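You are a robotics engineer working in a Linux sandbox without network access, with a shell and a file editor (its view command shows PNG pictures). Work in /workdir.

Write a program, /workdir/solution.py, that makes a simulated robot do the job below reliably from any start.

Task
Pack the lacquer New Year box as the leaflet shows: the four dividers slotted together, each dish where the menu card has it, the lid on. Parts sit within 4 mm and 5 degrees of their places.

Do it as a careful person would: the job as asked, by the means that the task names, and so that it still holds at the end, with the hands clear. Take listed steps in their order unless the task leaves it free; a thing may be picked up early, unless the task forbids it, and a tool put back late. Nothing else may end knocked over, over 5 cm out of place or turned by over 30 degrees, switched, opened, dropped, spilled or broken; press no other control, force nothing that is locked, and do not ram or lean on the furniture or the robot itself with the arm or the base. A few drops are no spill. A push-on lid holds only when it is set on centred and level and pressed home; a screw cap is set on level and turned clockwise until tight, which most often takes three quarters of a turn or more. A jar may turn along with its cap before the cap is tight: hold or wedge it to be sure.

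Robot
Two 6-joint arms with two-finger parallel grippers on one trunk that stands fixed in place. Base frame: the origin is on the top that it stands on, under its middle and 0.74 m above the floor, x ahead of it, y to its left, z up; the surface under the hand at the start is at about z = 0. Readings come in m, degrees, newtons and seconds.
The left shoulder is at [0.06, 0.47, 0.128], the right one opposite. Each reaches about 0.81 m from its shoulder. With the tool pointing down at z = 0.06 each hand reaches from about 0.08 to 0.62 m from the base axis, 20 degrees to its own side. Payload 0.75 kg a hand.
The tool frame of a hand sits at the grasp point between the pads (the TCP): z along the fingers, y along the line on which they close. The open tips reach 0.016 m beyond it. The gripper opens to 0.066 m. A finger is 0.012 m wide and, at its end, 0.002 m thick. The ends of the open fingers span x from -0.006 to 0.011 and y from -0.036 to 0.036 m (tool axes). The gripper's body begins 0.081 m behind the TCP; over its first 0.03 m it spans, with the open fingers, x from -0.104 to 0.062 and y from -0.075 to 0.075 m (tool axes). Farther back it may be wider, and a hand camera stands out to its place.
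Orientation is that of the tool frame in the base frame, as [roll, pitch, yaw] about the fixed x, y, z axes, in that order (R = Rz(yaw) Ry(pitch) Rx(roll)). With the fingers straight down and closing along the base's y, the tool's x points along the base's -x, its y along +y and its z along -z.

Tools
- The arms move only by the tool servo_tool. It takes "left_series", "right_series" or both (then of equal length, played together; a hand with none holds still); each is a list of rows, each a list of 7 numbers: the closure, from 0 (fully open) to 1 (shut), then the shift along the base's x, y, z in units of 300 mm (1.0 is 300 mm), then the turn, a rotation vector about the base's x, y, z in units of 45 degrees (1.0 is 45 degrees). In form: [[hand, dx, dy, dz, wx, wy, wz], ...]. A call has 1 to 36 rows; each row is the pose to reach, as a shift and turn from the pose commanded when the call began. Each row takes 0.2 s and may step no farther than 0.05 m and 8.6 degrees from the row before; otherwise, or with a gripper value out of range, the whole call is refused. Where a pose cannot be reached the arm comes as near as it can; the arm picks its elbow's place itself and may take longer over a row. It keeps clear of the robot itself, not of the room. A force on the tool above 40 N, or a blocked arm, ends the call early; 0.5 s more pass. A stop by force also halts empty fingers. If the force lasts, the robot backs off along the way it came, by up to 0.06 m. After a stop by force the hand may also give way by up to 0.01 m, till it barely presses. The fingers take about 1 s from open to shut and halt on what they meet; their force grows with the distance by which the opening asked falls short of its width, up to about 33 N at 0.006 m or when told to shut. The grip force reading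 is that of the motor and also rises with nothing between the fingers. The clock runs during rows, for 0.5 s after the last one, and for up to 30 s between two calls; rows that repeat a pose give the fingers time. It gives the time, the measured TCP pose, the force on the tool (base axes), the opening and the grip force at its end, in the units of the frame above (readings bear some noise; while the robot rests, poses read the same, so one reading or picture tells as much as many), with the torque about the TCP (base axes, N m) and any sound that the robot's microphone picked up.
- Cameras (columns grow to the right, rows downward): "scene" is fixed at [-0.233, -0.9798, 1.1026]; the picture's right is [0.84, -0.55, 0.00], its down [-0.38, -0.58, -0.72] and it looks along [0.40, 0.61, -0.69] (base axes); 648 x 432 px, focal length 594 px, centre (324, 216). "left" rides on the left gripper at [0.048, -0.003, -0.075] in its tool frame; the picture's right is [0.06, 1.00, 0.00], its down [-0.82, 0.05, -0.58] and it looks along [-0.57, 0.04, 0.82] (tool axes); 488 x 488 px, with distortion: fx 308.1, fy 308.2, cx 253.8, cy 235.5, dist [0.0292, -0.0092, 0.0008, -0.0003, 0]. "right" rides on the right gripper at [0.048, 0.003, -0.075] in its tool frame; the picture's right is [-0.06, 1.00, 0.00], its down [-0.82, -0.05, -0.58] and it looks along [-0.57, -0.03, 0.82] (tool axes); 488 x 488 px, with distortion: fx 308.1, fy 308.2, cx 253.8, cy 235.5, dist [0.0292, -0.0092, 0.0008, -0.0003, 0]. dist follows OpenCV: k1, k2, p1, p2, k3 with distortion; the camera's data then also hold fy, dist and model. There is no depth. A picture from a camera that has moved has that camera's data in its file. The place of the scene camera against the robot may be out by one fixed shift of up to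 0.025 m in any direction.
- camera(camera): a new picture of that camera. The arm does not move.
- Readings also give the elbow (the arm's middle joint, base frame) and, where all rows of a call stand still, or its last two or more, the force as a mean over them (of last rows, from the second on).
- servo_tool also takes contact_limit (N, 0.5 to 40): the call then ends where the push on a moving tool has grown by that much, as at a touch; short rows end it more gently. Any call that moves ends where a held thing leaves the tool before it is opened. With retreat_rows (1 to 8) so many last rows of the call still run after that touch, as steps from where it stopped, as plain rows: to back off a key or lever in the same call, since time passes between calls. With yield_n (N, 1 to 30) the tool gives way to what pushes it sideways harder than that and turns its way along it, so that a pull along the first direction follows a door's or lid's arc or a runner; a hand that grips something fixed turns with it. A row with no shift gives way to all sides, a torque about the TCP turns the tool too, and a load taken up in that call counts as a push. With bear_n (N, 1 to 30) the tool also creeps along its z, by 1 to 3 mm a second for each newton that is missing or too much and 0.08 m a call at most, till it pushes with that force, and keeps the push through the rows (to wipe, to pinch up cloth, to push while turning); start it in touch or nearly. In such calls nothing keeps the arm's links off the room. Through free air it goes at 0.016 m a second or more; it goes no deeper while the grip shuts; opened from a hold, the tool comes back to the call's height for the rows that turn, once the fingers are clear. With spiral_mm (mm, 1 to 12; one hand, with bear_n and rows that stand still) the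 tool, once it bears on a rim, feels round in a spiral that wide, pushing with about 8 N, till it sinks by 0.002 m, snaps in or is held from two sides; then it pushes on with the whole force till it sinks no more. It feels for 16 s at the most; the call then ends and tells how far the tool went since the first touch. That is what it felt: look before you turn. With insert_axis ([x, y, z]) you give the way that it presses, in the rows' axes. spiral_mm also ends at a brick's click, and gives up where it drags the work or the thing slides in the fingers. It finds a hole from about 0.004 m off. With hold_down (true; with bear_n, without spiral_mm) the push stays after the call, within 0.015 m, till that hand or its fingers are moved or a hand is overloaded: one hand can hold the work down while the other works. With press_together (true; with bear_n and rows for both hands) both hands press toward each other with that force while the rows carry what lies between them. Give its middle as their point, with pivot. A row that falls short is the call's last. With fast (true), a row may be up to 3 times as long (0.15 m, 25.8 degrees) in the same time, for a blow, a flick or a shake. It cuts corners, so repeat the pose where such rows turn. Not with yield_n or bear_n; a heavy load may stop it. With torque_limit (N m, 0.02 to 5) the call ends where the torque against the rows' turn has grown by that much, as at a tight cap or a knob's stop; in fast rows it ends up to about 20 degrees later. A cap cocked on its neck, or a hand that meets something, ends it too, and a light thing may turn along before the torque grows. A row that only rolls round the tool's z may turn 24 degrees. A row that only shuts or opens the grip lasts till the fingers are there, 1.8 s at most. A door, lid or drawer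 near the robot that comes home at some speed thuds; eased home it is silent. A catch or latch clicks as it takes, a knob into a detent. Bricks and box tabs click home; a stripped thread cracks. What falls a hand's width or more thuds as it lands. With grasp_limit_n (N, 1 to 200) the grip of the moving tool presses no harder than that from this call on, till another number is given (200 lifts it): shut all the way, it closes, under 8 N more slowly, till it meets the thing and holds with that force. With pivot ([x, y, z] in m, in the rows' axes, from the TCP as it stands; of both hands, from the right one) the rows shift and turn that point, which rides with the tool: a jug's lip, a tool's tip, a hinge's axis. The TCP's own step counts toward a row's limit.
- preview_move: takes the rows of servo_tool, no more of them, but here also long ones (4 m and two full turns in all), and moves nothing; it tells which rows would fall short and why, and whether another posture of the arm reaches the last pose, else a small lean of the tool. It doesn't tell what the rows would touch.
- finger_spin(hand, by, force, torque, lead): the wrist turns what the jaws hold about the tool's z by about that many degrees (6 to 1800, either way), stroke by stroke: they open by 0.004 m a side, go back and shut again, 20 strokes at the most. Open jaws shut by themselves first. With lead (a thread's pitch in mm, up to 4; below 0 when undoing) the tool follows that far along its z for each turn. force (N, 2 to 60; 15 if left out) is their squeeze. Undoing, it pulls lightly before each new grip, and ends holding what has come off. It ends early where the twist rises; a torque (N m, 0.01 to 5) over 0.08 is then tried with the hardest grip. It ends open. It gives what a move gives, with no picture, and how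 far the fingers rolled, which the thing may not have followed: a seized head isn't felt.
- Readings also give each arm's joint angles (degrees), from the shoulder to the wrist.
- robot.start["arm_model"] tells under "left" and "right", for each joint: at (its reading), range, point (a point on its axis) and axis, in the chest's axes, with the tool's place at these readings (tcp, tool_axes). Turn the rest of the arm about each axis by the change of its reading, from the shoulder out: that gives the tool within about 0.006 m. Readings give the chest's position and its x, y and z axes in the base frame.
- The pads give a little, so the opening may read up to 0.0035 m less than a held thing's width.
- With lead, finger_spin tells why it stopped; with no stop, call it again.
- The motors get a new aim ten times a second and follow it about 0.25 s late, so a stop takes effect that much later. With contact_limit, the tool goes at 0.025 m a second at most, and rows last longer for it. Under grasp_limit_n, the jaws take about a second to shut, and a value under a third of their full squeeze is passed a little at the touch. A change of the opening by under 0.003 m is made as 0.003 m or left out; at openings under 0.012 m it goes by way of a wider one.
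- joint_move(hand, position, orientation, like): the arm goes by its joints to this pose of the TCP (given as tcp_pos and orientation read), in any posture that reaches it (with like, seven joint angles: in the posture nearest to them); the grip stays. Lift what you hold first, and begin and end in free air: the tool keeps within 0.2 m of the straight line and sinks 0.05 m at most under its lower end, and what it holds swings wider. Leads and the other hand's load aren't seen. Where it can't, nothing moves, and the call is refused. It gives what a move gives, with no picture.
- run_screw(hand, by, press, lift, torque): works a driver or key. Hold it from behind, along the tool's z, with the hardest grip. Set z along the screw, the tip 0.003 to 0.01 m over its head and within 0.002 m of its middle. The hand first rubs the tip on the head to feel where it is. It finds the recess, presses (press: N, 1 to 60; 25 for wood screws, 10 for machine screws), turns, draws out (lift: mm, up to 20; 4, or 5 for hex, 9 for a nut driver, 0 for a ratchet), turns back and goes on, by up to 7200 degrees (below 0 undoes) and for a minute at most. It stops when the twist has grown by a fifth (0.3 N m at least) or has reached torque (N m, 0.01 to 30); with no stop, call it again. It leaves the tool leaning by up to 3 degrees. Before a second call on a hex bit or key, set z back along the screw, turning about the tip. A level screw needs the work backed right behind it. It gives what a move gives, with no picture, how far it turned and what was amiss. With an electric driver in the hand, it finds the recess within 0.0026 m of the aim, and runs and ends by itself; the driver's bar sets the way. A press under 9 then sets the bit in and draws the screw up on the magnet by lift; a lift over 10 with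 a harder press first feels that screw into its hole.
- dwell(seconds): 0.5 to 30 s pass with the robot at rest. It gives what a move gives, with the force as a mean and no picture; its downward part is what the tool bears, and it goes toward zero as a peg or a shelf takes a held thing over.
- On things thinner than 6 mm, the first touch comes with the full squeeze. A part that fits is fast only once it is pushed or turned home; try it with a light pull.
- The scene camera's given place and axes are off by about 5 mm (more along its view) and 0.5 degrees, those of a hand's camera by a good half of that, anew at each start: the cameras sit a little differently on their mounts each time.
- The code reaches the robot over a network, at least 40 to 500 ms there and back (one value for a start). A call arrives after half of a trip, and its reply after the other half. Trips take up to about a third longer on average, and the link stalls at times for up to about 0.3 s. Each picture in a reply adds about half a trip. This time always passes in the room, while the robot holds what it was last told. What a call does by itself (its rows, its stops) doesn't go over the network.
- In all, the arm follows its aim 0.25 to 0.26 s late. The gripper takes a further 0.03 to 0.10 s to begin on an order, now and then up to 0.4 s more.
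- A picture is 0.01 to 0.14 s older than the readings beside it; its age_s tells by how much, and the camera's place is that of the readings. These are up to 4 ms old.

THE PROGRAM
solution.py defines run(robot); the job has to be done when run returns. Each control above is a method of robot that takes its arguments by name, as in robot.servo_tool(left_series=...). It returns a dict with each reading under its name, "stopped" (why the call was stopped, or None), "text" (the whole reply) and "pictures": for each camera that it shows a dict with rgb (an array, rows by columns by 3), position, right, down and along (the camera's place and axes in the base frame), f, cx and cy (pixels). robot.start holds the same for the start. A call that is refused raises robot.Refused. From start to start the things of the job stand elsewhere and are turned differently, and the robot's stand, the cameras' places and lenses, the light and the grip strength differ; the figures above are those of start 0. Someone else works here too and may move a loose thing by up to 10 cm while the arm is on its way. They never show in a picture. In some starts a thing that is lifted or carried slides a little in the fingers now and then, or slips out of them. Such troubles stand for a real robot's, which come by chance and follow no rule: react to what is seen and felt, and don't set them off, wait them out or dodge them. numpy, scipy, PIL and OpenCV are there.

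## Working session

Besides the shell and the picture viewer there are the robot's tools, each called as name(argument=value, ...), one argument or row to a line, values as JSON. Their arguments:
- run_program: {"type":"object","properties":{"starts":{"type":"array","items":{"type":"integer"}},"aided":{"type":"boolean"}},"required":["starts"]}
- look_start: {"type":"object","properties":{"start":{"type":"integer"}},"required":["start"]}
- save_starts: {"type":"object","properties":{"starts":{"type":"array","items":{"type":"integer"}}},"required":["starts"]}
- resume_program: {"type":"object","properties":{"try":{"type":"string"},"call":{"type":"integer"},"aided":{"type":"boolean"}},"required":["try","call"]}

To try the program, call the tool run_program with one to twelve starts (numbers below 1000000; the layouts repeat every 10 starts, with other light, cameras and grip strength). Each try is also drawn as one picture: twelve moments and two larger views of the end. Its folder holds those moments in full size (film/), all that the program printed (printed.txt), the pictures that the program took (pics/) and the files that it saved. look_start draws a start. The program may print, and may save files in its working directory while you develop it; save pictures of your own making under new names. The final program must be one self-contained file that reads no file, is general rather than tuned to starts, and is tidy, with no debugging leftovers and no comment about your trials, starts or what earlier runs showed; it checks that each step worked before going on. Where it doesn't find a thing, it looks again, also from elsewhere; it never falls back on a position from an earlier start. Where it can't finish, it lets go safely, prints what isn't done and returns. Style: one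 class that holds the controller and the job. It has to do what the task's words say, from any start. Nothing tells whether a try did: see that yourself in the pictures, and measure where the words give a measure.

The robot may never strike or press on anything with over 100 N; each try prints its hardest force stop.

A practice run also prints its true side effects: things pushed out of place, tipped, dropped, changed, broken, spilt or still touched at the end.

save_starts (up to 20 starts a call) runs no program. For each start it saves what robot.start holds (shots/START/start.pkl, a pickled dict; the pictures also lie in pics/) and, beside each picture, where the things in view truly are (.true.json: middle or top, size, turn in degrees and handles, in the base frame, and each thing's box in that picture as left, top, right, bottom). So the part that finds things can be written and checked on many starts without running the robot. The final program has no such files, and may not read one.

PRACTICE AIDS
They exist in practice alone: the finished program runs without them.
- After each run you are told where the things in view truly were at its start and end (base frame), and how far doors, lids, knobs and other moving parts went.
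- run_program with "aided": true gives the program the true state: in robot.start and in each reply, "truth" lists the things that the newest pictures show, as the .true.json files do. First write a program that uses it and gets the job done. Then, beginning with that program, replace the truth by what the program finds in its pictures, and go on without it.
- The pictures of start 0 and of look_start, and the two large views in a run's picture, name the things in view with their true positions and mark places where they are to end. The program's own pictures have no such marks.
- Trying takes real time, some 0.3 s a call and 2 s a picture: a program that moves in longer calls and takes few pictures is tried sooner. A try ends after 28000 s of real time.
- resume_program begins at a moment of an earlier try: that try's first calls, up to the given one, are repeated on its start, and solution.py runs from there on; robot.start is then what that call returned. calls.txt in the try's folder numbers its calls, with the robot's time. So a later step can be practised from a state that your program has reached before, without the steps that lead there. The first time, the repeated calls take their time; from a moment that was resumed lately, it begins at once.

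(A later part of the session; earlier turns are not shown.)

```bash
cd /workdir; ls; wc -l src/*.py; cat build.sh; cat src/a_geom.py
```

```text
__pycache__
an1.py
an10.py
an11.py
an12.py
an13.py
an14.py
an15.py
an16.py
an17.py
an18.py
an19.py
an2.py
an20.py
an21.py
an22.py
an23.py
an24.py
an3.py
an4.py
an5.py
an6.py
an7.py
an8.py
an9.py
build.sh
core.py
dev0.py
dishset.pkl
dv.py
ev.py
kin.py
main.py
mont.py
pics
runs
see.py
shots
solution.py
spy.py
src
start0
v
vis.py
zoom.py
  226 src/a_geom.py
  318 src/b_vision.py
  586 src/c_ctl.py
 1130 total
cat /workdir/src/[a-z]_*.py > /workdir/main.py
"""Packs the lacquer New Year box: four dividers, nine dishes as on the menu card, the lid.

The arms' readings are some degrees off, so each arm first calibrates itself on its own pictures
of the box and the lid. Every part is then measured from close by before it is gripped or set down.
"""
from types import SimpleNamespace as Record

import cv2
import numpy as np
from scipy.optimize import linear_sum_assignment
from scipy.spatial.transform import Rotation

HANDS = ("left", "right")
JOINTS = [0, 1, 3, 4, 5, 6]
OPEN, TIP = 0.066, 0.016
ROW_UNITS = np.array([0.3] * 3 + [np.pi / 4] * 3)
MOUNTS = {"left": [0.048, -0.003, -0.075, -0.48941, -0.46269, 1.45936],
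          "right": [0.048, 0.003, -0.075, -0.46869, -0.49862, 1.57512]}
ERROR_SPREAD = np.r_[np.radians([1, 1, 1, 4, 4, 4]), 0.002, 0.002, 0.004, [0.005] * 3, [0.006] * 3, [0.008] * 3]
# Outline of a finger as its own camera sees it: tool axes, y counted from the pad.
FINGER = np.array([[9.4, -0.1, 14.6], [0.3, -0.2, 15.4], [-27.8, 7.4, -62.5], [-27.8, 97.4, -62.5],
                   [18.4, 80.6, -29.5], [18.4, 20.6, -29.5], [9.2, 1.3, 16.9]]) * 1e-3

BOX_HALF, BOX_INNER, BOX_TOP, BOX_STRIPE, BOX_FLOOR = 0.106, 0.1006, 0.052, 0.043, 0.006
LID_LINE, LID_TOP, KNOB_TOP = 0.0955, 0.0138, 0.036
DISH_RADIUS, DISH_INNER, DISH_RIM = 0.023, 0.0205, 0.034
DIVIDER = np.array([0.004, 0.199, 0.024])
SLOT, CELL, RACK_FLOOR = 0.0334, 0.0672, 0.005
RACK = {-0.045: "gold", -0.015: "gold", 0.015: "black", 0.045: "black"}
SEATS = [(SLOT, 0, BOX_FLOOR, 0), (-SLOT, 0, BOX_FLOOR, 0), (0, SLOT, BOX_FLOOR, 90), (0, -SLOT, BOX_FLOOR, 90)]
CELLS = [(row * CELL, column * CELL, BOX_FLOOR) for row in (1, 0, -1) for column in (1, 0, -1)]
PLANAR = [0.003, 0.003, 0.0004, 0.002, 0.002, 0.02]
OUTWARD = np.array([[0, 1, 0], [-1, 0, 0], [0, -1, 0], [1, 0, 0]])
# A dish from above: the colours of its rim, of the shaded ring inside that, and of the food.
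DISHES = {
    "bean": [197, 195, 189, 85, 85, 79, 59, 58, 55],
    "chestnut": [127, 141, 180, 71, 68, 82, 198, 177, 87],
    "fish cake": [125, 174, 114, 58, 80, 46, 197, 155, 159],
    "kelp": [212, 196, 93, 106, 93, 36, 108, 109, 80],
    "lotus root": [219, 166, 113, 193, 160, 133, 220, 206, 176],
    "omelette": [154, 121, 158, 112, 92, 65, 237, 218, 136],
    "pea": [204, 172, 172, 103, 90, 61, 116, 156, 66],
    "prawn": [96, 140, 130, 70, 89, 73, 145, 155, 129],
    "roe": [188, 184, 178, 126, 72, 54, 168, 73, 48],
}
# Its disc on the menu card: the colours of the ring and of the spot, in percent of the card's.
DISCS = {
    "bean": [108, 110, 114, 26, 25, 28],
    "chestnut": [29, 40, 78, 101, 77, 27],
    "fish cake": [33, 64, 40, 108, 58, 80],
    "kelp": [112, 101, 35, 31, 34, 30],
    "lotus root": [103, 58, 31, 109, 109, 100],
    "omelette": [51, 38, 73, 109, 97, 42],
    "pea": [109, 75, 92, 51, 80, 36],
    "prawn": [29, 78, 86, 110, 57, 39],
    "roe": [72, 79, 84, 114, 46, 32],
}


class Trouble(Exception):
    """A step that could not be done."""


# ---------------------------------------------------------------- poses and kinematics

def pose(rotation, position):
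    T = np.eye(4)
    T[:3, :3], T[:3, 3] = rotation, position
    return T


def twist(x):
    return pose(cv2.Rodrigues(np.array(x[3:6], float))[0], x[:3])


def untwist(T):
    return np.r_[T[:3, 3], cv2.Rodrigues(T[:3, :3].copy())[0].ravel()]


def inverse(T):
    return pose(T[:3, :3].T, -T[:3, :3].T @ T[:3, 3])


def apply(T, points):
    return np.asarray(points) @ T[:3, :3].T + T[:3, 3]


def flat(x=0.0, y=0.0, z=0.0, yaw=0.0):
    return twist([x, y, z, 0, 0, np.radians(yaw)])


def heading(T):
    return np.degrees(np.arctan2(-T[0, 1], T[1, 1]))


def wrap(angle):
    return (angle + 180) % 360 - 180


def level(T, z=0.0):
    return flat(T[0, 3], T[1, 3], z, heading(T))


def hand_pose(position, yaw=0.0, pitch=0.0, roll=0.0):
    """Fingers down; at yaw 0 they close along y and the camera looks ahead."""
    turn = Rotation.from_euler("ZYX", [yaw, pitch, roll], degrees=True).as_matrix()
    return pose(turn @ np.diag([-1.0, 1.0, -1.0]), position)


def gap(A, B):
    """Shift and rotation vector from A to B in base axes."""
    return np.r_[B[:3, 3] - A[:3, 3], Rotation.from_matrix(B[:3, :3] @ A[:3, :3].T).as_rotvec()]


def apart(A, B):
    return np.linalg.norm(A[:2, 3] - B[:2, 3])


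def pinch(point, yaw, pitch, depth):
    """The hand's pose with the middle of the pads at point and the tips that much deeper."""
    return hand_pose(point, yaw, pitch) @ flat(-0.004, 0, depth - TIP)


def hand_outline(width):
    """Points on the fingers' outer edges, on the camera and under the gripper's body."""
    fingers = [[x, side * (width / 2 + 0.002 + 0.42 * h), TIP - h] for h in np.arange(0, 0.08, 0.003)
               for x in (-0.36 * h, 0.0045, 0.0095 + 0.2 * h) for side in (1, -1)]
    body = [[x, y, -0.081] for x in np.linspace(-0.104, 0.062, 12) for y in np.linspace(-0.075, 0.075, 7)]
    return np.array(fingers + body + [[x, y, -0.1 + 0.58 * x] for x in (0.05, 0.07) for y in (-0.025, 0, 0.025)])


def make_arm(start, name):
    model, chest = start["arm_model"][name], np.array(start["chest position"])
    axes = np.array(model["axis"], float)[JOINTS]
    axes /= np.linalg.norm(axes, axis=1)[:, None]
    points = np.array(model["point"])[JOINTS] + chest
    screws = np.zeros((6, 4, 4))
    for screw, axis, point in zip(screws, axes, points):
        screw[:3, :3], screw[:3, 3] = np.cross(np.eye(3), axis), -np.cross(axis, point)
    tool = pose(Rotation.from_matrix(np.array(model["tool_axes"]).T).as_matrix(), np.array(model["tcp"]) + chest)
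    arm = Record(
        name=name, home=np.radians(model["at"])[JOINTS], limits=np.radians(model["range"])[JOINTS],
        axes=axes, points=points, screws=screws, tool=tool, closure=0.0, held=None, blocked=False,
        errors=np.zeros(18), calibrated=False,
        lag=np.r_[0, 0, 0.008, np.zeros(9), np.radians([0, -0.85, -0.3, -0.8, -0.4, 0]),
                  np.radians([0.13, 0.95, 0.45, 0.12, 0.2, 0.15])],
        lag_cov=np.diag(np.r_[[0.003] * 3, np.radians([1.0] * 3 + [0.1] * 6 + [0.3] * 6),
                              np.radians([0.05, 0.2, 0.12, 0.05, 0.06, 0.06])] ** 2))
    arm.offsets, arm.mount, arm.base = arm_errors(arm, arm.errors)
    return arm


def arm_errors(arm, x):
    """Joint offsets, camera mount and the stand's misplacement, from their 18 numbers."""
    foot = flat(*arm.points[0, :2])
    return x[:6], twist(x[6:12]) @ twist(MOUNTS[arm.name]), foot @ twist(x[12:18]) @ inverse(foot)


def chain(arm, q):
    """Tool pose, joint axes and points on them, for one or many postures."""
    angle = (np.asarray(q) - arm.home)[..., None, None]
    steps = np.eye(4) + np.sin(angle) * arm.screws + (1 - np.cos(angle)) * (arm.screws @ arm.screws)
    frames = [steps[..., 0, :, :]]
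    for joint in range(1, 6):
        frames.append(frames[-1] @ steps[..., joint, :, :])
    frames = np.stack(frames, -3)
    axes = (frames[..., :3, :3] @ arm.axes[..., None])[..., 0]
    points = (frames[..., :3, :3] @ arm.points[..., None])[..., 0] + frames[..., :3, 3]
    return frames[..., 5, :, :] @ arm.tool, axes, points


def jacobian(T, axes, points):
    return np.vstack([np.cross(axes, T[:3, 3] - points).T, axes.T])


def tool_pose(arm, q=None):
    return arm.base @ chain(arm, (arm.q if q is None else q) + arm.offsets)[0]


def posture(arm, goal, seed):
    """Joint readings at which the tool truly is at goal, or None."""
    q, goal = seed.copy(), inverse(arm.base) @ goal
    for _ in range(40):
        state = chain(arm, q + arm.offsets)
        miss = gap(state[0], goal)
        if abs(miss).max() < 1e-6:
            return q
        J = jacobian(*state)
        step = np.linalg.solve(J.T @ J + 1e-6 * np.eye(6), J.T @ miss)
        q += step * min(1, 0.4 / abs(step).max())
    return None


def reach(arm, goal, margin=3.0):
    """A posture for goal that keeps clear of the joints' limits and of the stretched elbow, or None."""
    for seed in (arm.q, arm.home):
        q = posture(arm, goal, seed)
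        if q is not None:
            q[5] = (q[5] + np.pi) % (2 * np.pi) - np.pi
            room = np.degrees(np.minimum(q - arm.limits[:, 0], arm.limits[:, 1] - q))
            if room.min() > margin and np.degrees(q[2]) > 15 + 2 * margin:
                return q
    return None


def route(arm, goal, end, shares):
    """Postures on the straight way to goal; a held thing only turns about the vertical through its middle."""
    here, centre = tool_pose(arm), np.zeros(3) if arm.held is None else arm.held[:3, 3]
    wound = np.degrees((end - arm.q)[[0, 5]] @ arm.axes[[0, 5], 2])
    turn = wound + wrap(heading(goal) - heading(here) - wound)
    rest = gap(here, flat(yaw=-turn) @ goal)[3:]
    for t in shares:
        middle = arm.q + t * (end - arm.q)
        T = tool_pose(arm, middle) if arm.held is None else flat(yaw=t * turn) @ twist(np.r_[0, 0, 0, t * rest]) @ here
        T[:3, 3] = (1 - t) * apply(here, centre) + t * apply(goal, centre) - T[:3, :3] @ centre
        q = posture(arm, T, middle)
        yield middle if q is None else q


def lag_matrix(arm, q):
    """How the command leads the joints: by a fixed offset of the tool, a drift and gravity's pull."""
    T, axes, points = chain(arm, q)
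    lever = (np.cross((points[4] + T[:3, 3]) / 2 - points, [0, 0, -1.0]) * axes).sum(1) / 0.3
    frame = np.eye(6)
    frame[3:, 3:] = T[:3, :3]
    return np.hstack([-np.linalg.solve(jacobian(T, axes, points), frame), np.eye(6), np.diag(lever)])
```

```bash
cd /workdir; cat src/b_vision.py
```

```text
# ---------------------------------------------------------------- pictures

def make_view(picture, arm):
    """A hand camera's picture with its lens, its pose and the part that the fingers leave free."""
    rgb = cv2.GaussianBlur(np.asarray(picture["rgb"], np.float32), (0, 0), 0.6)
    red, green, blue = rgb.transpose(2, 0, 1)
    view = Record(
        rgb=rgb, red=red - (green + blue) / 2, redness=(red - np.maximum(green, blue)) / (red + 25),
        yellow=np.minimum(red, green) - blue,
        focal=np.array([picture["f"], picture.get("fy", picture["f"])]),
        centre=np.array([picture["cx"], picture["cy"]]), lens=picture.get("dist", np.zeros(5)),
        q=arm.q.copy(), tool=tool_pose(arm), T=tool_pose(arm) @ arm.mount, free=np.ones(red.shape, np.uint8))
    for side in (1, -1):
        outline = apply(inverse(arm.mount), (FINGER + [0, arm.width / 2, 0]) * [1, side, 1])
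        cv2.fillPoly(view.free, [project(view, outline).round().astype(np.int32)], 0)
    view.free = cv2.erode(view.free, np.ones((9, 9) if arm.calibrated else (25, 25), np.uint8))
    return view


def project(view, points):
    depth = np.maximum(points[..., 2], 1e-3)
    x, y = points[..., 0] / depth, points[..., 1] / depth
    r2 = np.minimum(x * x + y * y, 2.0)
    k1, k2, p1, p2, k3 = view.lens
    scale = 1 + r2 * (k1 + r2 * (k2 + r2 * k3))
    bent = [x * scale + 2 * p1 * x * y + p2 * (r2 + 2 * x * x), y * scale + p1 * (r2 + 2 * y * y) + 2 * p2 * x * y]
    return np.stack(bent, -1) * view.focal + view.centre


def sample(image, pixels):
    pixels = np.clip(pixels, -1e4, 1e4).astype(np.float32)
    return cv2.remap(image, pixels[..., 0], pixels[..., 1], cv2.INTER_CUBIC, borderMode=cv2.BORDER_REPLICATE)


def is_free(view, pixels):
    rows, columns = view.free.shape
    u, v = np.moveaxis(np.round(np.clip(pixels, -1e4, 1e4)).astype(int), -1, 0)
    inside = (u >= 2) & (u < columns - 2) & (v >= 2) & (v < rows - 2)
    return inside & (view.free[np.clip(v, 0, rows - 1), np.clip(u, 0, columns - 1)] > 0)


def lookup(view, image, points):
    """The image's values at a grid of base-frame points, and which of them are in sight."""
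    local = apply(inverse(view.T), points)
    pixels = project(view, local)
    return sample(image, pixels), is_free(view, pixels) & (local[..., 2] > 0.02)


def grid(half, cell):
    axis = np.arange(-round(half / cell), round(half / cell) + 1) * cell
    return np.stack([*np.meshgrid(axis, axis, indexing="ij"), np.zeros((len(axis),) * 2)], -1)


def best_match(score, places, cell, half, template, yaws, border):
    """The level pose at which template(x, y) fits the overhead map best, and how well."""
    best, inner = (-np.inf, None), (slice(round(border / cell), -round(border / cell)),) * 2
    for yaw in yaws:
        x, y, _ = np.moveaxis(apply(flat(yaw=-yaw), grid(half, cell)), -1, 0)
        weights = template(x, y).astype(np.float32)
        match = cv2.filter2D(score.astype(np.float32), -1, weights, borderType=cv2.BORDER_CONSTANT)[inner]
        index = np.unravel_index(match.argmax(), match.shape)
        if match[index] / abs(weights).sum() > best[0]:
            best = (match[index] / abs(weights).sum(), flat(*places[inner][index][:2], 0, yaw))
    return best


def edge(points, tangents, image, kind, least, sigma):
    """Model points on an edge: kind is +1 or -1 for a step, 0 for any colour step, 2 for a thin line."""
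    return Record(points=points, tangents=tangents, image=image, kind=kind, least=least, sigma=sigma)


def segment(a, b, count):
    a, b = np.array(a, float), np.array(b, float)
    along = (np.arange(count) + 0.5)[:, None] / count
    return a + along * (b - a), np.tile((b - a) / np.linalg.norm(b - a), (count, 1))


def square(half, z, cut=0.004):
    """The four sides of a square, in the order of OUTWARD."""
    return [segment(out * half + np.cross(out, [0, 0, half - cut]) + [0, 0, z],
                    out * half - np.cross(out, [0, 0, half - cut]) + [0, 0, z], 30) for out in OUTWARD]


def trace(view, line, T, span):
    """Searches across a model edge, span pixels either way, for its place in the picture."""
    local = apply(T, line.points)
    pixels = project(view, local)
    along = project(view, local + 1e-3 * line.tangents @ T[:3, :3].T) - pixels
    normals = along[:, ::-1] * [1, -1] / (np.linalg.norm(along, axis=1)[:, None] + 1e-12)
    steps = np.arange(-span - 3, span + 3.1, 0.5)
    probes = pixels[:, None] + normals[:, None] * steps[:, None]
    profile, free = sample(line.image, probes), is_free(view, probes)
    free, steps = free[:, 10:] & free[:, :-10], steps[5:-5]
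    if line.kind == 2:
        strength = (profile[:, 5:-5] + (profile[:, 4:-6] + profile[:, 6:-4]) / 2
                    - profile[:, 10:] - profile[:, :-10]) / 2
    else:
        strength = profile[:, 7:-3] - profile[:, 3:-7]
        strength = strength * line.kind if line.kind else np.linalg.norm(strength, axis=2)
    strength = strength * free
    peak = np.clip((strength * (1 - 0.3 * (steps / span) ** 2)).argmax(1), 1, len(steps) - 2)
    index = np.arange(len(peak))
    before, top, after = (strength[index, peak + k] for k in (-1, 0, 1))
    offset = steps[peak] + 0.25 * np.clip((before - after) / np.minimum(before - 2 * top + after, -1e-6), -2, 2)
    visible = (local[:, 2] > 0.02) & free[:, len(steps) // 2]
    found = visible & (top > line.least) & (top >= np.maximum(before, after))
    return pixels + normals * offset[:, None], normals, found & free[index, peak - 1] & free[index, peak + 1], visible


def fit(view, guess, model, spread, spans):
    """Fits a model's edges to the picture; spread says how far the pose may leave the guess."""
    start, x, spread = inverse(view.T) @ guess, np.zeros(6), np.array(spread, float)
    for span in spans:
        T, parts, visible = start @ twist(x), [], 0
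        for line in model(view, inverse(T)[:3, 3], span):
            pixels, normals, found, shown = trace(view, line, T, span)
            count, visible = found.sum(), visible + shown.sum()
            parts.append((line.points[found], normals[found], pixels[found],
                          np.full(count, 1 / (line.sigma * np.sqrt(1 + count / 2.5))),
                          np.full(count, max(1.5 * line.sigma, 0.4, span / 4))))
        if sum(len(part[0]) for part in parts) < 6:
            return Record(pose=guess, count=0, share=0.0)
        points, normals, pixels, weights, slack = (np.concatenate(column) for column in zip(*parts))
        for _ in range(4):
            T = start @ twist(x)
            misses = [((project(view, apply(T @ twist(d), points)) - pixels) * normals).sum(1)
                      for d in np.eye(7, 6, -1) * 1e-6]
            miss = misses[0]
            weight = weights / np.sqrt(1 + (miss / slack) ** 2) ** (1.5 if span < 4 else 1)
            A = (np.array(misses[1:]) - miss).T / 1e-6 * weight[:, None]
            x = x - np.linalg.solve(A.T @ A + np.diag(spread ** -2.0), A.T @ (miss * weight) + x / spread ** 2)
    good = abs(miss) < 2 * slack
    basis, root = np.linalg.qr(A)
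    return Record(pose=view.T @ start @ twist(x), count=int(good.sum()), share=good.sum() / max(visible, 1),
                  q=view.q, local=T, root=root, rest=basis.T @ (miss * weight), pixels=pixels[good])


# ---------------------------------------------------------------- the things

def box_edges(view, eye, span):
    if span > 3:
        return [edge(*side, view.redness, 1, 0.2, 0.8) for side in square(BOX_INNER, BOX_TOP)]
    lines = [edge(*side, view.red, 1, 15, 0.4) for side in square(BOX_INNER, BOX_TOP)]
    for out, rim, stripe in zip(OUTWARD, square(BOX_HALF, BOX_TOP), square(BOX_HALF, BOX_STRIPE)):
        if eye @ out < BOX_HALF - 0.002:
            lines.append(edge(*rim, view.rgb, 0, 25, 0.35))
        elif eye @ out - BOX_HALF > 0.35 * (eye[2] - BOX_TOP):
            lines.append(edge(*stripe, view.yellow, 2, 8, 0.4))
    return lines


def lid_edges(view, eye, span):
    return [edge(*side, view.yellow, 2, 4, 0.2) for side in square(LID_LINE, LID_TOP, 0.008)]


def spot_box(view, centre, half):
    """Rough pose of the box: a red square at the height of its rim."""
    places = grid(half, 0.005) + [centre[0], centre[1], BOX_TOP]
    redness, seen = lookup(view, view.redness, places)

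    def template(x, y):
        size = np.maximum(abs(x), abs(y))
        return (size < 0.098) * np.where(size > 0.07, 1.0, 0.3) - 0.7 * ((size > 0.106) & (size < 0.13))

    return best_match(np.clip((redness - 0.2) / 0.1, -1, 1) * seen, places, 0.005, 0.18, template,
                      range(-45, 45, 5), 0.05)


def spot_lid(view, centre, half, z=0.0):
    """Rough pose of the lid: its gold line, with the red knob in the middle."""
    places = grid(half, 0.003) + [centre[0], centre[1], z + LID_TOP]
    ridge = view.yellow - cv2.medianBlur(np.clip(view.yellow + 64, 0, 255).astype(np.uint8), 9) + 64.0
    thin, seen = lookup(view, cv2.dilate(np.clip(ridge / 15 - 0.3, 0, 1), np.ones((5, 5))), places)
    dark = np.clip(1.5 - lookup(view, view.yellow, places)[0] / 15, -1, 1)
    knob = cv2.dilate(cv2.blur(np.float32(lookup(view, view.redness, places + [0, 0, 0.022])[0] > 0.25), (5, 5)),
                      np.ones((7, 7)))
    thin = cv2.GaussianBlur(thin * seen * (cv2.blur(dark, (9, 9)) > -0.3), (0, 0), 1.0)
    best = (0.0, None)
    for yaw in np.arange(-45, 45, 3.0):
        x, y, _ = np.moveaxis(apply(flat(yaw=-yaw), grid(0.145, 0.003)), -1, 0)
        weights = np.float32(abs(np.maximum(abs(x), abs(y)) - LID_LINE) < 0.003)
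        match = cv2.filter2D(thin, -1, weights / weights.sum(), borderType=cv2.BORDER_CONSTANT) * knob
        index = np.unravel_index(match.argmax(), match.shape)
        if match[index] > best[0]:
            best = (match[index], flat(*places[index][:2], z, yaw))
    return best


def spot_dishes(view, frame, half, least):
    """The dishes that stand on the frame's plane, around its origin: circles of the right size and colours."""
    cell = 0.001
    places = apply(frame, grid(half + 0.026, cell) + [0, 0, DISH_RIM])
    image, seen = lookup(view, np.log(view.rgb + 30), places)
    dx, dy = cv2.Scharr(image, -1, 0, 1) / 32, cv2.Scharr(image, -1, 1, 0) / 32
    tensor = [(dx * dx).sum(2), 2 * (dx * dy).sum(2), (dy * dy).sum(2)]
    scale = cv2.erode(np.uint8(seen), np.ones((3, 3))) / (tensor[0] + tensor[2] + 0.04 ** 2)
    x, y, _ = np.moveaxis(grid(0.026, cell), -1, 0)
    radius = np.hypot(x, y) + 1e-9
    ring = sum(np.exp(-((radius - r) / 0.001) ** 2) for r in (DISH_INNER, DISH_RADIUS))
    shapes = (x * x - y * y) / radius ** 2, 2 * x * y / radius ** 2
    score = sum(cv2.filter2D(np.float32(part * scale), -1, np.float32(shape * ring / ring.sum()))
                for part, shape in zip((tensor[0] - tensor[2], tensor[1]), shapes))[26:-26, 26:-26]
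    dishes = []
    for i, j in np.argwhere(((score == cv2.dilate(score, np.ones((41, 41)))) & (score > least))[1:-1, 1:-1]) + 1:
        a, b, c = np.array([score[i - 1:i + 2, j], score[i, j - 1:j + 2]]).T
        T = frame @ flat(*(np.array([i, j]) - len(score) // 2 + (a - c) / (2 * (a - 2 * b + c) - 1e-9)) * cell)
        kinds = dish_kinds(view, T)
        if kinds is not None and kinds.min() < 7:
            dishes.append(Record(pose=T, score=score[i, j], kinds=kinds))
    return dishes


def bearing(view, T):
    """A dish seen at T, as a sighting that tells only the direction to the middle of its rim."""
    local, rim = inverse(view.T) @ T, np.array([0, 0, DISH_RIM])
    ray = rim - inverse(local)[:3, 3]
    across = np.cross(np.eye(3), ray / np.linalg.norm(ray)) / 0.0007
    root = np.vstack([across @ np.hstack([np.eye(3), -np.cross(np.eye(3), rim)]), np.zeros((3, 6))])
    return Record(q=view.q, local=local, root=root, rest=np.zeros(6))


def dish_kinds(view, T):
    """How unlike each kind of dish the thing at T looks, or None if too little of it is in sight."""
    angle = np.linspace(0, 2 * np.pi, 48, endpoint=False)
    zones = ([0.021, 0.022], [0.017, 0.0183, 0.0195], np.sqrt(np.linspace(0.06, 0.94, 8)) * 0.015)
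    colours = []
    for radii in zones:
        x, y = np.outer(radii, np.cos(angle)), np.outer(radii, np.sin(angle))
        values, seen = lookup(view, view.rgb, apply(T, np.stack([x, y, 0 * x + DISH_RIM], -1)))
        if seen.mean() < 0.7:
            return None
        colours.append(np.log(np.maximum(values[seen], 0) + 20).mean(0))
    difference = np.array(colours) - np.log(np.reshape(list(DISHES.values()), (-1, 3, 3)) + 20)
    lightness = difference.mean(2, keepdims=True)
    exposure = lightness.mean(1, keepdims=True)
    parts = (difference - lightness) / 0.1, (lightness - exposure) / 0.25, exposure / 0.35
    return np.sqrt(sum((part ** 2).sum((1, 2)) for part in parts))


def read_menu(view, y):
    """The dishes' names, row by row from the card's top left, or None; the card stands about at y."""
    for depth in (0.6, 0.64, 0.56, 0.69):
        down, right, _ = np.moveaxis(grid(0.24, 0.002), -1, 0)
        image, seen = lookup(view, view.rgb, np.stack([depth - 0.45 * down, y - right, 0.1 - 0.89 * down], -1))
        image, radius = np.log(np.maximum(image, 0) + 20), np.linalg.norm(grid(0.024, 0.002), axis=2)

        def mean(values, low, high):
            kernel = np.float32((radius >= low) & (radius < high))
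            return cv2.filter2D(np.float32(values), -1, kernel / kernel.sum())

        ring, card = mean(image, 0.01, 0.0155), mean(image, 0.0205, 0.0245)
        uneven = (mean(image ** 2, 0.01, 0.0155) - ring ** 2).sum(2) + 5 * (1 - mean(seen, 0, 0.0245))
        colours = np.dstack([ring - card, mean(image, 0, 0.005) - card])
        spots = []
        for disc in DISCS.values():
            unlike = ((colours - np.log(np.array(disc) / 100)) ** 2).sum(2) + 3 * uneven
            spots.append([*np.unravel_index(unlike.argmin(), unlike.shape), unlike.min()])
        spots = np.array(spots)
        rows = np.argsort(spots[:, 0]).reshape(3, 3)
        order = np.concatenate([row[np.argsort(spots[row, 1])] for row in rows])
        lattice = np.array([[1, row, column, row * column] for row in range(3) for column in range(3)])
        steps = np.linalg.lstsq(lattice, spots[order, :2], rcond=None)[0]
        if spots[:, 2].max() < 0.5 and abs(lattice @ steps - spots[order, :2]).max() < 3 and steps[1, 0] > 20:
            return [list(DISCS)[k] for k in order]
    return None


def divider_edges(colour):
    """The model of a divider's top face; the divider stands along y with its foot at the origin."""
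    x, y, z = DIVIDER * [0.5, 0.5, 1]

    def model(view, eye, span):
        image = view.rgb[..., 1] if colour == "gold" else -view.rgb[..., 0]
        return [edge(*segment([side * x, side * (end - 1) * y / 2, z], [side * x, side * (end + 1) * y / 2, z], 20),
                     image, 1, 8, 0.4) for side in (1, -1) for end in (1, -1)]

    return model


def lengthwise(view, T, colour, span):
    """How far a divider lies along its length from T, by its ends and a gold one's slots; and how clearly."""
    step = 0.00025
    y = np.arange(-0.11 - span, 0.11 + span, step)
    points = np.stack(np.broadcast_arrays(np.array([-0.001, 0, 0.001])[:, None], y, DIVIDER[2]), -1)
    profile, seen = lookup(view, np.log(view.rgb + 30), apply(T, points))
    profile, seen = profile.mean(0), seen.all(0)
    shifts = np.arange(-span, span, step)

    def mean(centre, width):
        index = np.round((shifts + centre - y[0]) / step).astype(int)[:, None] + np.arange(-width, width + 1)
        return np.where(seen[index].all(1)[:, None], profile[index].mean(1), np.nan)

    score = np.zeros(len(shifts))
    for end in (DIVIDER[1] / 2, -DIVIDER[1] / 2):
        jump = mean(end + 0.001 * np.sign(end), 4) - mean(end - 0.001 * np.sign(end), 4)
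        score += np.nan_to_num(np.sqrt(np.maximum(jump[:, 2] if colour == "gold" else jump.mean(1), 0)))
    for slot in (SLOT, -SLOT) if colour == "gold" else ():
        dip = np.minimum(mean(slot - 0.0065, 6), mean(slot + 0.0065, 6)) - mean(slot, 14)
        score += np.nan_to_num(np.sqrt(np.maximum(dip[:, 1], 0)))
    return shifts[score.argmax()], score.max()


def spot_dividers(view, near, half, yaws, slots, squares):
    """Rough pose of a row of dividers, light or dark against the rack; slots maps their places to their colours."""
    places = grid(half + 0.13, 0.002) + [near[0], near[1], RACK_FLOOR + DIVIDER[2]]
    green, seen = lookup(view, np.log(view.rgb[..., 1] + 20) * 44, places)
    ridge = np.clip((green - cv2.medianBlur(np.uint8(np.clip(green, 0, 255)), 15)) / 10, -1, 1)
    for T in squares:
        seen &= abs(apply(inverse(T), places)[..., :2]).max(-1) > BOX_HALF + 0.012

    def template(x, y):
        gold = abs(y) < 0.065
        black = -1.0 * (abs(y) < 0.1) - 1.0 * (abs(abs(y) - 0.09) < 0.01) + 2.0 * (abs(abs(y) - 0.109) < 0.007)
        return sum((abs(x - at) < 0.0025) * (gold if colour == "gold" else black) for at, colour in slots.items())

    return best_match(ridge * seen, places, 0.002, 0.13, template, yaws, 0.13)
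```

```bash
cd /workdir; sed -n 1,330p src/c_ctl.py
```

```text
class Packer:
    """The controller of both arms and the job."""

    def __init__(self, robot):
        self.robot = robot
        self.arms = {name: make_arm(robot.start, name) for name in HANDS}
        self.left, self.right = self.arms["left"], self.arms["right"]
        self.read(robot.start)
        for arm in self.arms.values():
            arm.command = arm.q.copy()
        self.box = self.lid = self.rack = self.menu = None
        self.dishes, self.packed = {}, {}

    # ------------------------------------------------------------ moving

    def read(self, reply):
        """Takes over the readings; the tool's pose refines the rounded joint angles."""
        weights = np.array([1e4] * 3 + [1500.0] * 3)
        for name, arm in self.arms.items():
            q = np.radians(reply[name + "_joint angles"])[JOINTS]
            turn = Rotation.from_euler("xyz", reply[name + "_orientation"], degrees=True).as_matrix()
            state = chain(arm, q)
            J = jacobian(*state) * weights[:, None]
            miss = gap(state[0], pose(turn, reply[name + "_tcp_pos"])) * weights
            arm.q = q + np.linalg.solve(J.T @ J + 1500 ** 2 * np.eye(6), J.T @ miss)
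            arm.width = reply[name + "_width"]

    def send(self, arm, commands, **options):
        """Plays joint commands as rows. False if the robot stopped short; the command is then unsure."""
        rows = [arm.command]
        for command in commands:
            step, last = gap(*chain(arm, [rows[-1], command])[0]), rows[-1]
            parts = int(max(np.linalg.norm(step[:3]) / 0.045, np.linalg.norm(step[3:]) / 0.135)) + 1
            rows += [last + (command - last) * (part + 1) / parts for part in range(parts)]
        for first in range(0, len(rows) - 1, 36):
            base, *poses = chain(arm, rows[first:first + 37])[0]
            series = [[float(arm.closure), *(gap(base, T) / ROW_UNITS).tolist()] for T in poses]
            reply = self.robot.servo_tool(**{arm.name + "_series": series}, **options)
            self.read(reply)
            arm.command = rows[first + len(poses)].copy()
            if reply["stopped"] or "out of reach" in reply["text"]:
                arm.command = arm.q + lag_matrix(arm, arm.q) @ arm.lag[:18]
                arm.lag_cov[:6, :6] += np.diag([0.01] * 3 + [0.03] * 3) ** 2
                return False
        return True

    def move(self, arm, goal, step=0.04, free=True):
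        """Goes straight to goal, leading each joint by its friction; in free air it learns that lead."""
        end, start, here = reach(arm, goal, 1.5), arm.q.copy(), tool_pose(arm)
        if end is None:
            raise Trouble("a pose is out of the %s arm's reach" % arm.name)
        shift = goal[:3, 3] - here[:3, 3]
        count = int(1.4 * max(np.linalg.norm(shift) / step, abs(end - start).max() / (3 * step))) + 1
        slack = arm.command - arm.q - lag_matrix(arm, arm.q) @ arm.lag[:18]
        commands, sides, q = [], np.zeros(6), start
        shares = np.linspace(0, 1, count + 1)[1:]
        for ahead in route(arm, goal, end, shares ** 2 * (3 - 2 * shares)):
            moving = abs(ahead - q) > np.radians(0.03)
            sides, q = np.where(moving, np.sign(ahead - q), sides), np.where(moving, ahead, q)
            commands.append(q + lag_matrix(arm, q) @ arm.lag[:18] + np.where(sides, sides * arm.lag[18:], slack))
        arm.blocked = not self.send(arm, commands + commands[-1:])
        if free and not arm.blocked:
            self.learn(arm, sides, start)
        return gap(tool_pose(arm), goal)

    def learn(self, arm, sides, start):
        """Kalman update of the lead from the joints that were driven in the last move."""
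        travel = np.linalg.norm(arm.q - start)
        arm.lag_cov += np.diag(np.r_[np.zeros(6), [np.radians(0.06) ** 2 + (0.003 * travel) ** 2] * 6,
                                     np.zeros(6), [np.radians(0.015) ** 2] * 6])
        H = np.hstack([lag_matrix(arm, arm.q), np.diag(sides)])[sides != 0]
        miss = (arm.command - arm.q)[sides != 0] - H @ arm.lag
        noise = np.radians(0.08 + 0.1 * min(travel, 1.0)) ** 2 + (0.3 * miss) ** 2
        gain = arm.lag_cov @ H.T @ np.linalg.inv(H @ arm.lag_cov @ H.T + np.diag(noise))
        arm.lag = arm.lag + gain @ miss
        arm.lag[18:] = np.maximum(arm.lag[18:], 0)
        arm.lag_cov = arm.lag_cov - gain @ H @ arm.lag_cov

    def settle(self, arm, goal, within=0.001, step=0.04, tries=6):
        """Moves, then corrects until the tool is at goal; a degree counts as 1.5 mm."""
        for _ in range(tries):
            miss = self.move(arm, goal, step)
            if arm.blocked or max(np.linalg.norm(miss[:3]), 0.086 * np.linalg.norm(miss[3:])) < within:
                break
        return miss

    def is_clear(self, arm, goal):
        """Whether the arm can come down to goal without meeting the robot itself, with a little room to spare."""
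        inward = arm.points[0, :2] - goal[:2, 3]
        q = reach(arm, flat(*0.003 * inward / np.linalg.norm(inward)) @ goal)
        if q is None:
            return False
        base, middle, last = chain(arm, [arm.command, (arm.q + q) / 2, q + lag_matrix(arm, q) @ arm.lag[:18]])[0]
        rows = [[arm.closure, *(gap(base, T) / ROW_UNITS).tolist()]
                for T in (flat(z=0.06) @ middle, flat(z=0.1) @ last, last)]
        return "short" not in self.robot.preview_move(**{arm.name + "_series": rows})["text"]

    def fingers(self, arm, width, force=200):
        arm.closure = float(np.clip(1 - width / OPEN, 0, 1))
        self.send(arm, [arm.command] * 2, grasp_limit_n=force)
        return arm.width

    def hold(self, arm, T, force=200):
        """Shuts the fingers on the thing at T, which centres it between them."""
        arm.held = inverse(tool_pose(arm)) @ T
        up = arm.held[:3, 2]
        arm.held[1, 3] = -up[1] * (0.01 - arm.held[2, 3]) / up[2]
        width = self.fingers(arm, 0, force)
        self.look(arm)
        return width

    def above(self, arm, T, height):
        """T raised to height, and drawn in toward the shoulder as far as the reach asks."""
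        inward = arm.points[0, :2] - T[:2, 3]
        for back in np.arange(0, 0.1, 0.01):
            raised = flat(*back * inward / np.linalg.norm(inward), height - T[2, 3]) @ T
            if reach(arm, raised) is not None:
                break
        return raised

    def travel(self, arm, goal, height=0.12):
        """Rises to height if lower, crosses over, and comes down to goal."""
        here = tool_pose(arm)
        if here[2, 3] < height - 0.01:
            self.move(arm, self.above(arm, here, height))
        if goal[2, 3] < height - 0.01:
            self.move(arm, self.above(arm, goal, height))
        return self.move(arm, goal)

    # ------------------------------------------------------------ looking and calibrating

    def look(self, arm):
        return make_view(self.robot.camera(camera=arm.name)["pictures"][arm.name], arm)

    def viewpoint(self, arm, target, yaw, pitch, roll, distance):
        """The nearest safe pose to the wanted one from which the camera has target in sight, or None."""
        for change in (0, 10, -10, 20, -20, -30, -40):
            for further in (0, 0.04, -0.04, 0.08, 0.14):
                T = hand_pose([0, 0, 0], yaw, pitch + change, roll)
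                T[:3, 3] = target - T[:3, :3] @ (np.array([-0.4, 0, 0.917]) * (distance + further) + MOUNTS[arm.name][:3])
                around = np.linalg.norm(T[:2, 3] - arm.points[0, :2])
                if (T[2, 3] > 0.12 and T[0, 3] < 0.43 and around > 0.16 and np.linalg.norm(T[:2, 3]) > 0.2
                        and reach(arm, T, 8) is not None):
                    return T
        return None

    def find_square(self, view, thing, near=None):
        """Pose of the box or the lid in this view, or None; near is where it last was."""
        spot, model = (spot_box, box_edges) if thing == "box" else (spot_lid, lid_edges)
        score, guess = spot(view, *(((0.35, -0.2), 0.5) if near is None else (near[:2, 3], 0.27)))
        if score < 0.2:
            return None
        found = fit(view, guess, model, [0.02] * 3 + [0.08] * 3, (30, 18, 10, 6, 3, 2, 2))
        return found if found.count > 45 and found.share > 0.45 else None

    def calibrate(self, arm, sightings):
        """Finds the arm's errors and the things' places that explain the sightings, and each one's misfit."""
        names = sorted({name for name, _ in sightings})
        places = {name: level(tool_pose(arm, found.q) @ arm.mount @ found.local) for name, found in sightings}
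        postures, size = np.array([found.q for _, found in sightings]), 6 * len(sightings)
        spread = np.r_[ERROR_SPREAD, [0.3] * 3 * len(names)]

        def things(x):
            return {name: places[name] @ flat(a, b, 0, np.degrees(c))
                    for name, (a, b, c) in zip(names, x[18:].reshape(-1, 3))}

        def misfit(x):
            offsets, mount, base = arm_errors(arm, x)
            cameras, at = base @ chain(arm, postures + offsets)[0] @ mount, things(x)
            seen = [found.root @ untwist(inverse(camera @ found.local) @ at[name]) + found.rest
                    for camera, (name, found) in zip(cameras, sightings)]
            return np.concatenate(seen + [x / spread])

        x = np.r_[arm.errors, np.zeros(3 * len(names))]
        for tolerance in (1e3, 30, 10, 5, 5, 5):
            miss = misfit(x)
            J = np.array([misfit(x + d) - miss for d in np.eye(len(x)) * 1e-6]).T / 1e-6
            misfits = np.linalg.norm(miss[:size].reshape(-1, 6), axis=1)
            weights = np.r_[np.repeat(1 / np.sqrt(1 + (misfits / tolerance) ** 2), 6), np.ones(len(miss) - size)]
            x = x - np.linalg.lstsq(J * weights[:, None], miss * weights, rcond=None)[0]
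        arm.errors = x[:18]
        arm.offsets, arm.mount, arm.base = arm_errors(arm, x)
        shift = self.box @ inverse(things(x)["box"]) if arm is self.left else np.eye(4)
        arm.base = shift @ arm.base
        return {name: shift @ T for name, T in things(x).items()}, misfits

    def inspect(self, arm, target, angles):
        """A picture of target from (yaw, pitch, roll, distance), or None if there is no such viewpoint."""
        goal = self.viewpoint(arm, np.r_[target[:2], 0.03], *angles)
        if goal is None:
            return None
        self.travel(arm, goal, 0.12)
        return self.look(arm)

    def park(self, arm):
        goal = hand_pose([0.25, 0.35, 0.22] if arm is self.left else [0.3, -0.38, 0.2])
        if apart(tool_pose(arm), goal) > 0.02:
            self.travel(arm, goal)

    def make_way(self, arm):
        self.park(self.left if arm is self.right else self.right)

    def survey_right(self):
        """Finds the box and the lid, and calibrates the right arm on them."""
        arm, sightings, things = self.right, [], {}
        for thing, searches, angles in (
                ("box", [(0.35, -0.17), (0.35, -0.35), (0.33, 0.0)],
                 [(100, 25, 0, 0.24), (130, 5, -10, 0.24), (50, -5, 12, 0.24), (-40, 15, -10, 0.22)]),
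                ("lid", [(0.45, -0.45), (0.35, -0.55), (0.45, -0.25)],
                 [(65, 15, 10, 0.22), (45, 0, -12, 0.2), (0, 25, 0, 0.2), (-35, 0, 12, 0.22), (-65, 10, -8, 0.22)])):
            pending = [(place, (yaw, 12, 0, 0.3)) for yaw in (0, 45, -30) for place in searches]
            while pending:
                place, angle = pending.pop(0)
                view = self.inspect(arm, things[thing][:2, 3] if place is None else place, angle)
                found = view and self.find_square(view, thing, things.get(thing))
                if found:
                    if thing not in things:
                        pending = [(None, angle) for angle in angles]
                    sightings.append((thing, found))
                    things, misfits = self.calibrate(arm, sightings)
                    arm.calibrated = len(sightings) >= 4
            if thing not in things:
                raise Trouble("the %s was not found" % thing)
        self.box, self.lid = things["box"], things["lid"]
        return misfits

    def survey_menu(self):
        for aside in (0.02, 0.08, -0.04, 0.15, -0.1, 0.25):
            for x, z, pitch in ((0.35, 0.16, -20), (0.39, 0.18, -25)):
                self.travel(self.right, hand_pose([x, self.lid[1, 3] + aside, z], 0, pitch), 0.12)
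                self.menu = read_menu(self.look(self.right), self.lid[1, 3] + aside)
                if self.menu:
                    return
        raise Trouble("the menu card could not be read")

    def track(self, view, thing):
        """Checks the place of the box or the lid in a view and updates it; False if it is not seen there."""
        model = box_edges if thing == "box" else lid_edges
        found = fit(view, getattr(self, thing), model, PLANAR, (6, 3, 2, 2))
        if found.count < 30 or found.share < 0.5:
            return False
        setattr(self, thing, level(found.pose))
        return found

    # ------------------------------------------------------------ the dividers

    def find_divider(self, view, guess, colour):
        model = divider_edges(colour)
        found = fit(view, guess, model, [0.004, 0.001, 0.0002, 0.002, 0.002, 0.05], (8, 5, 3))
        shift, clarity = lengthwise(view, found.pose, colour, 0.035)
        found = fit(view, found.pose @ flat(0, shift), model, [0.002, 0.0001, 0.0002, 0.002, 0.002, 0.02], (2, 2))
        self.note("divider", found.count, found.share, shift, clarity, untwist(inverse(guess) @ found.pose) * 1e3)
        return level(found.pose, guess[2, 3]) if found.count > 35 and clarity > 0.9 else None

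    def find_rack(self, slots):
        """Looks for the row of dividers that are still in the rack."""
        for place, yaw in (((0.23, -0.41), 90), ((0.23, -0.33), 50), ((0.25, -0.52), 90), ((0.23, -0.41), 0)):
            view = self.inspect(self.right, place, (yaw, 20, 0, 0.28))
            if view:
                score, rack = spot_dividers(view, place, 0.2, range(-180, 180, 3), slots, (self.box, self.lid))
                self.note("rack", score, rack[:2, 3], heading(rack))
                if score > 0.33:
                    return rack
        raise Trouble("the dividers were not found")

    def along(self, T):
        """The hand's yaw, of the two along a divider at T, that suits the wrist better."""
        return min((heading(T) + 90, heading(T) - 90), key=lambda yaw: abs((yaw - 30 + 180) % 360 - 180))

    def divider_grip(self, divider):
        """A grip in the middle or, next to the arm's own foot, a leaning one toward the end that stands free."""
        arm = self.right
        if (divider[:2, 3] - arm.points[0, :2]) @ divider[:2, 1] < 0:
            divider = divider @ flat(yaw=180)
        for offset, lean in ((0, 0), (0.015, 15), (0.03, 20), (0.045, 15), (0.045, 30), (0.055, 15), (0.055, 30),
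                             (0.062, 30), (0.069, 30), (0.076, 30)):
            for end in (divider, divider @ flat(yaw=180)):
                yaw = heading(end) - 90 if offset else self.along(divider)
                point = apply(end, [0, offset, 0.018 if offset > 0.05 else 0.014])
                grip = hand_pose(point, yaw, -lean) @ flat(-0.004, 0, -0.008)
                clear = self.is_clear(arm, grip)
                self.note("try", offset, lean, yaw, clear)
                if clear:
                    return grip
        raise Trouble("a divider stands too near the arm's foot")

    def take_divider(self, slots):
        """Takes the first of the dividers that are left."""
        arm, (at, colour) = self.right, next(iter(slots.items()))
        for _ in range(3):
            if self.rack is None:
                self.rack = self.find_rack(slots)
            divider = self.rack @ flat(at, 0, RACK_FLOOR)
            above = hand_pose([0, 0, 0], self.along(divider), 28)
            above[:3, 3] = divider[:3, 3] + [0, 0, 0.235] - above[:3, :3] @ arm.mount[:3, 3]
            self.travel(arm, above, 0.12)
            divider = self.find_divider(self.look(arm), divider, colour)
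            if divider is None:
                self.rack = None
                continue
            self.rack = divider @ flat(-at, 0, -RACK_FLOOR)
            self.fingers(arm, 0.018)
            grip = self.divider_grip(divider)
            self.move(arm, flat(z=0.08) @ grip)
            self.settle(arm, flat(z=0.025) @ grip)
            again = self.find_divider(self.look(arm), divider, colour)
            self.note("grip", self.settle(arm, grip, 0.0008, 0.01) * 1e3)
            self.note("width", self.hold(arm, divider))
            self.move(arm, flat(z=0.025) @ grip, 0.01)
            self.move(arm, flat(z=0.08) @ grip)
            if arm.width > 0.0015:
                return
            arm.held = None
            self.fingers(arm, OPEN)
        raise Trouble("a %s divider could not be taken" % colour)

    def relax(self, arm):
        """Takes the strain off the joints where they are."""
        self.send(arm, [arm.q + lag_matrix(arm, arm.q) @ arm.lag[:18]] * 2)

    def set_divider(self, seat):
        """Lowers a held divider into the box askew, so that its ends clear the walls, then squares and seats it."""
        arm, held = self.right, self.right.held
        if abs(wrap(heading(self.box @ seat @ inverse(held)) - 45)) > 90:
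            seat = seat @ flat(yaw=180)

        def goal(height, askew=0.0):
            return self.box @ seat @ flat(z=height, yaw=askew) @ inverse(held)
```

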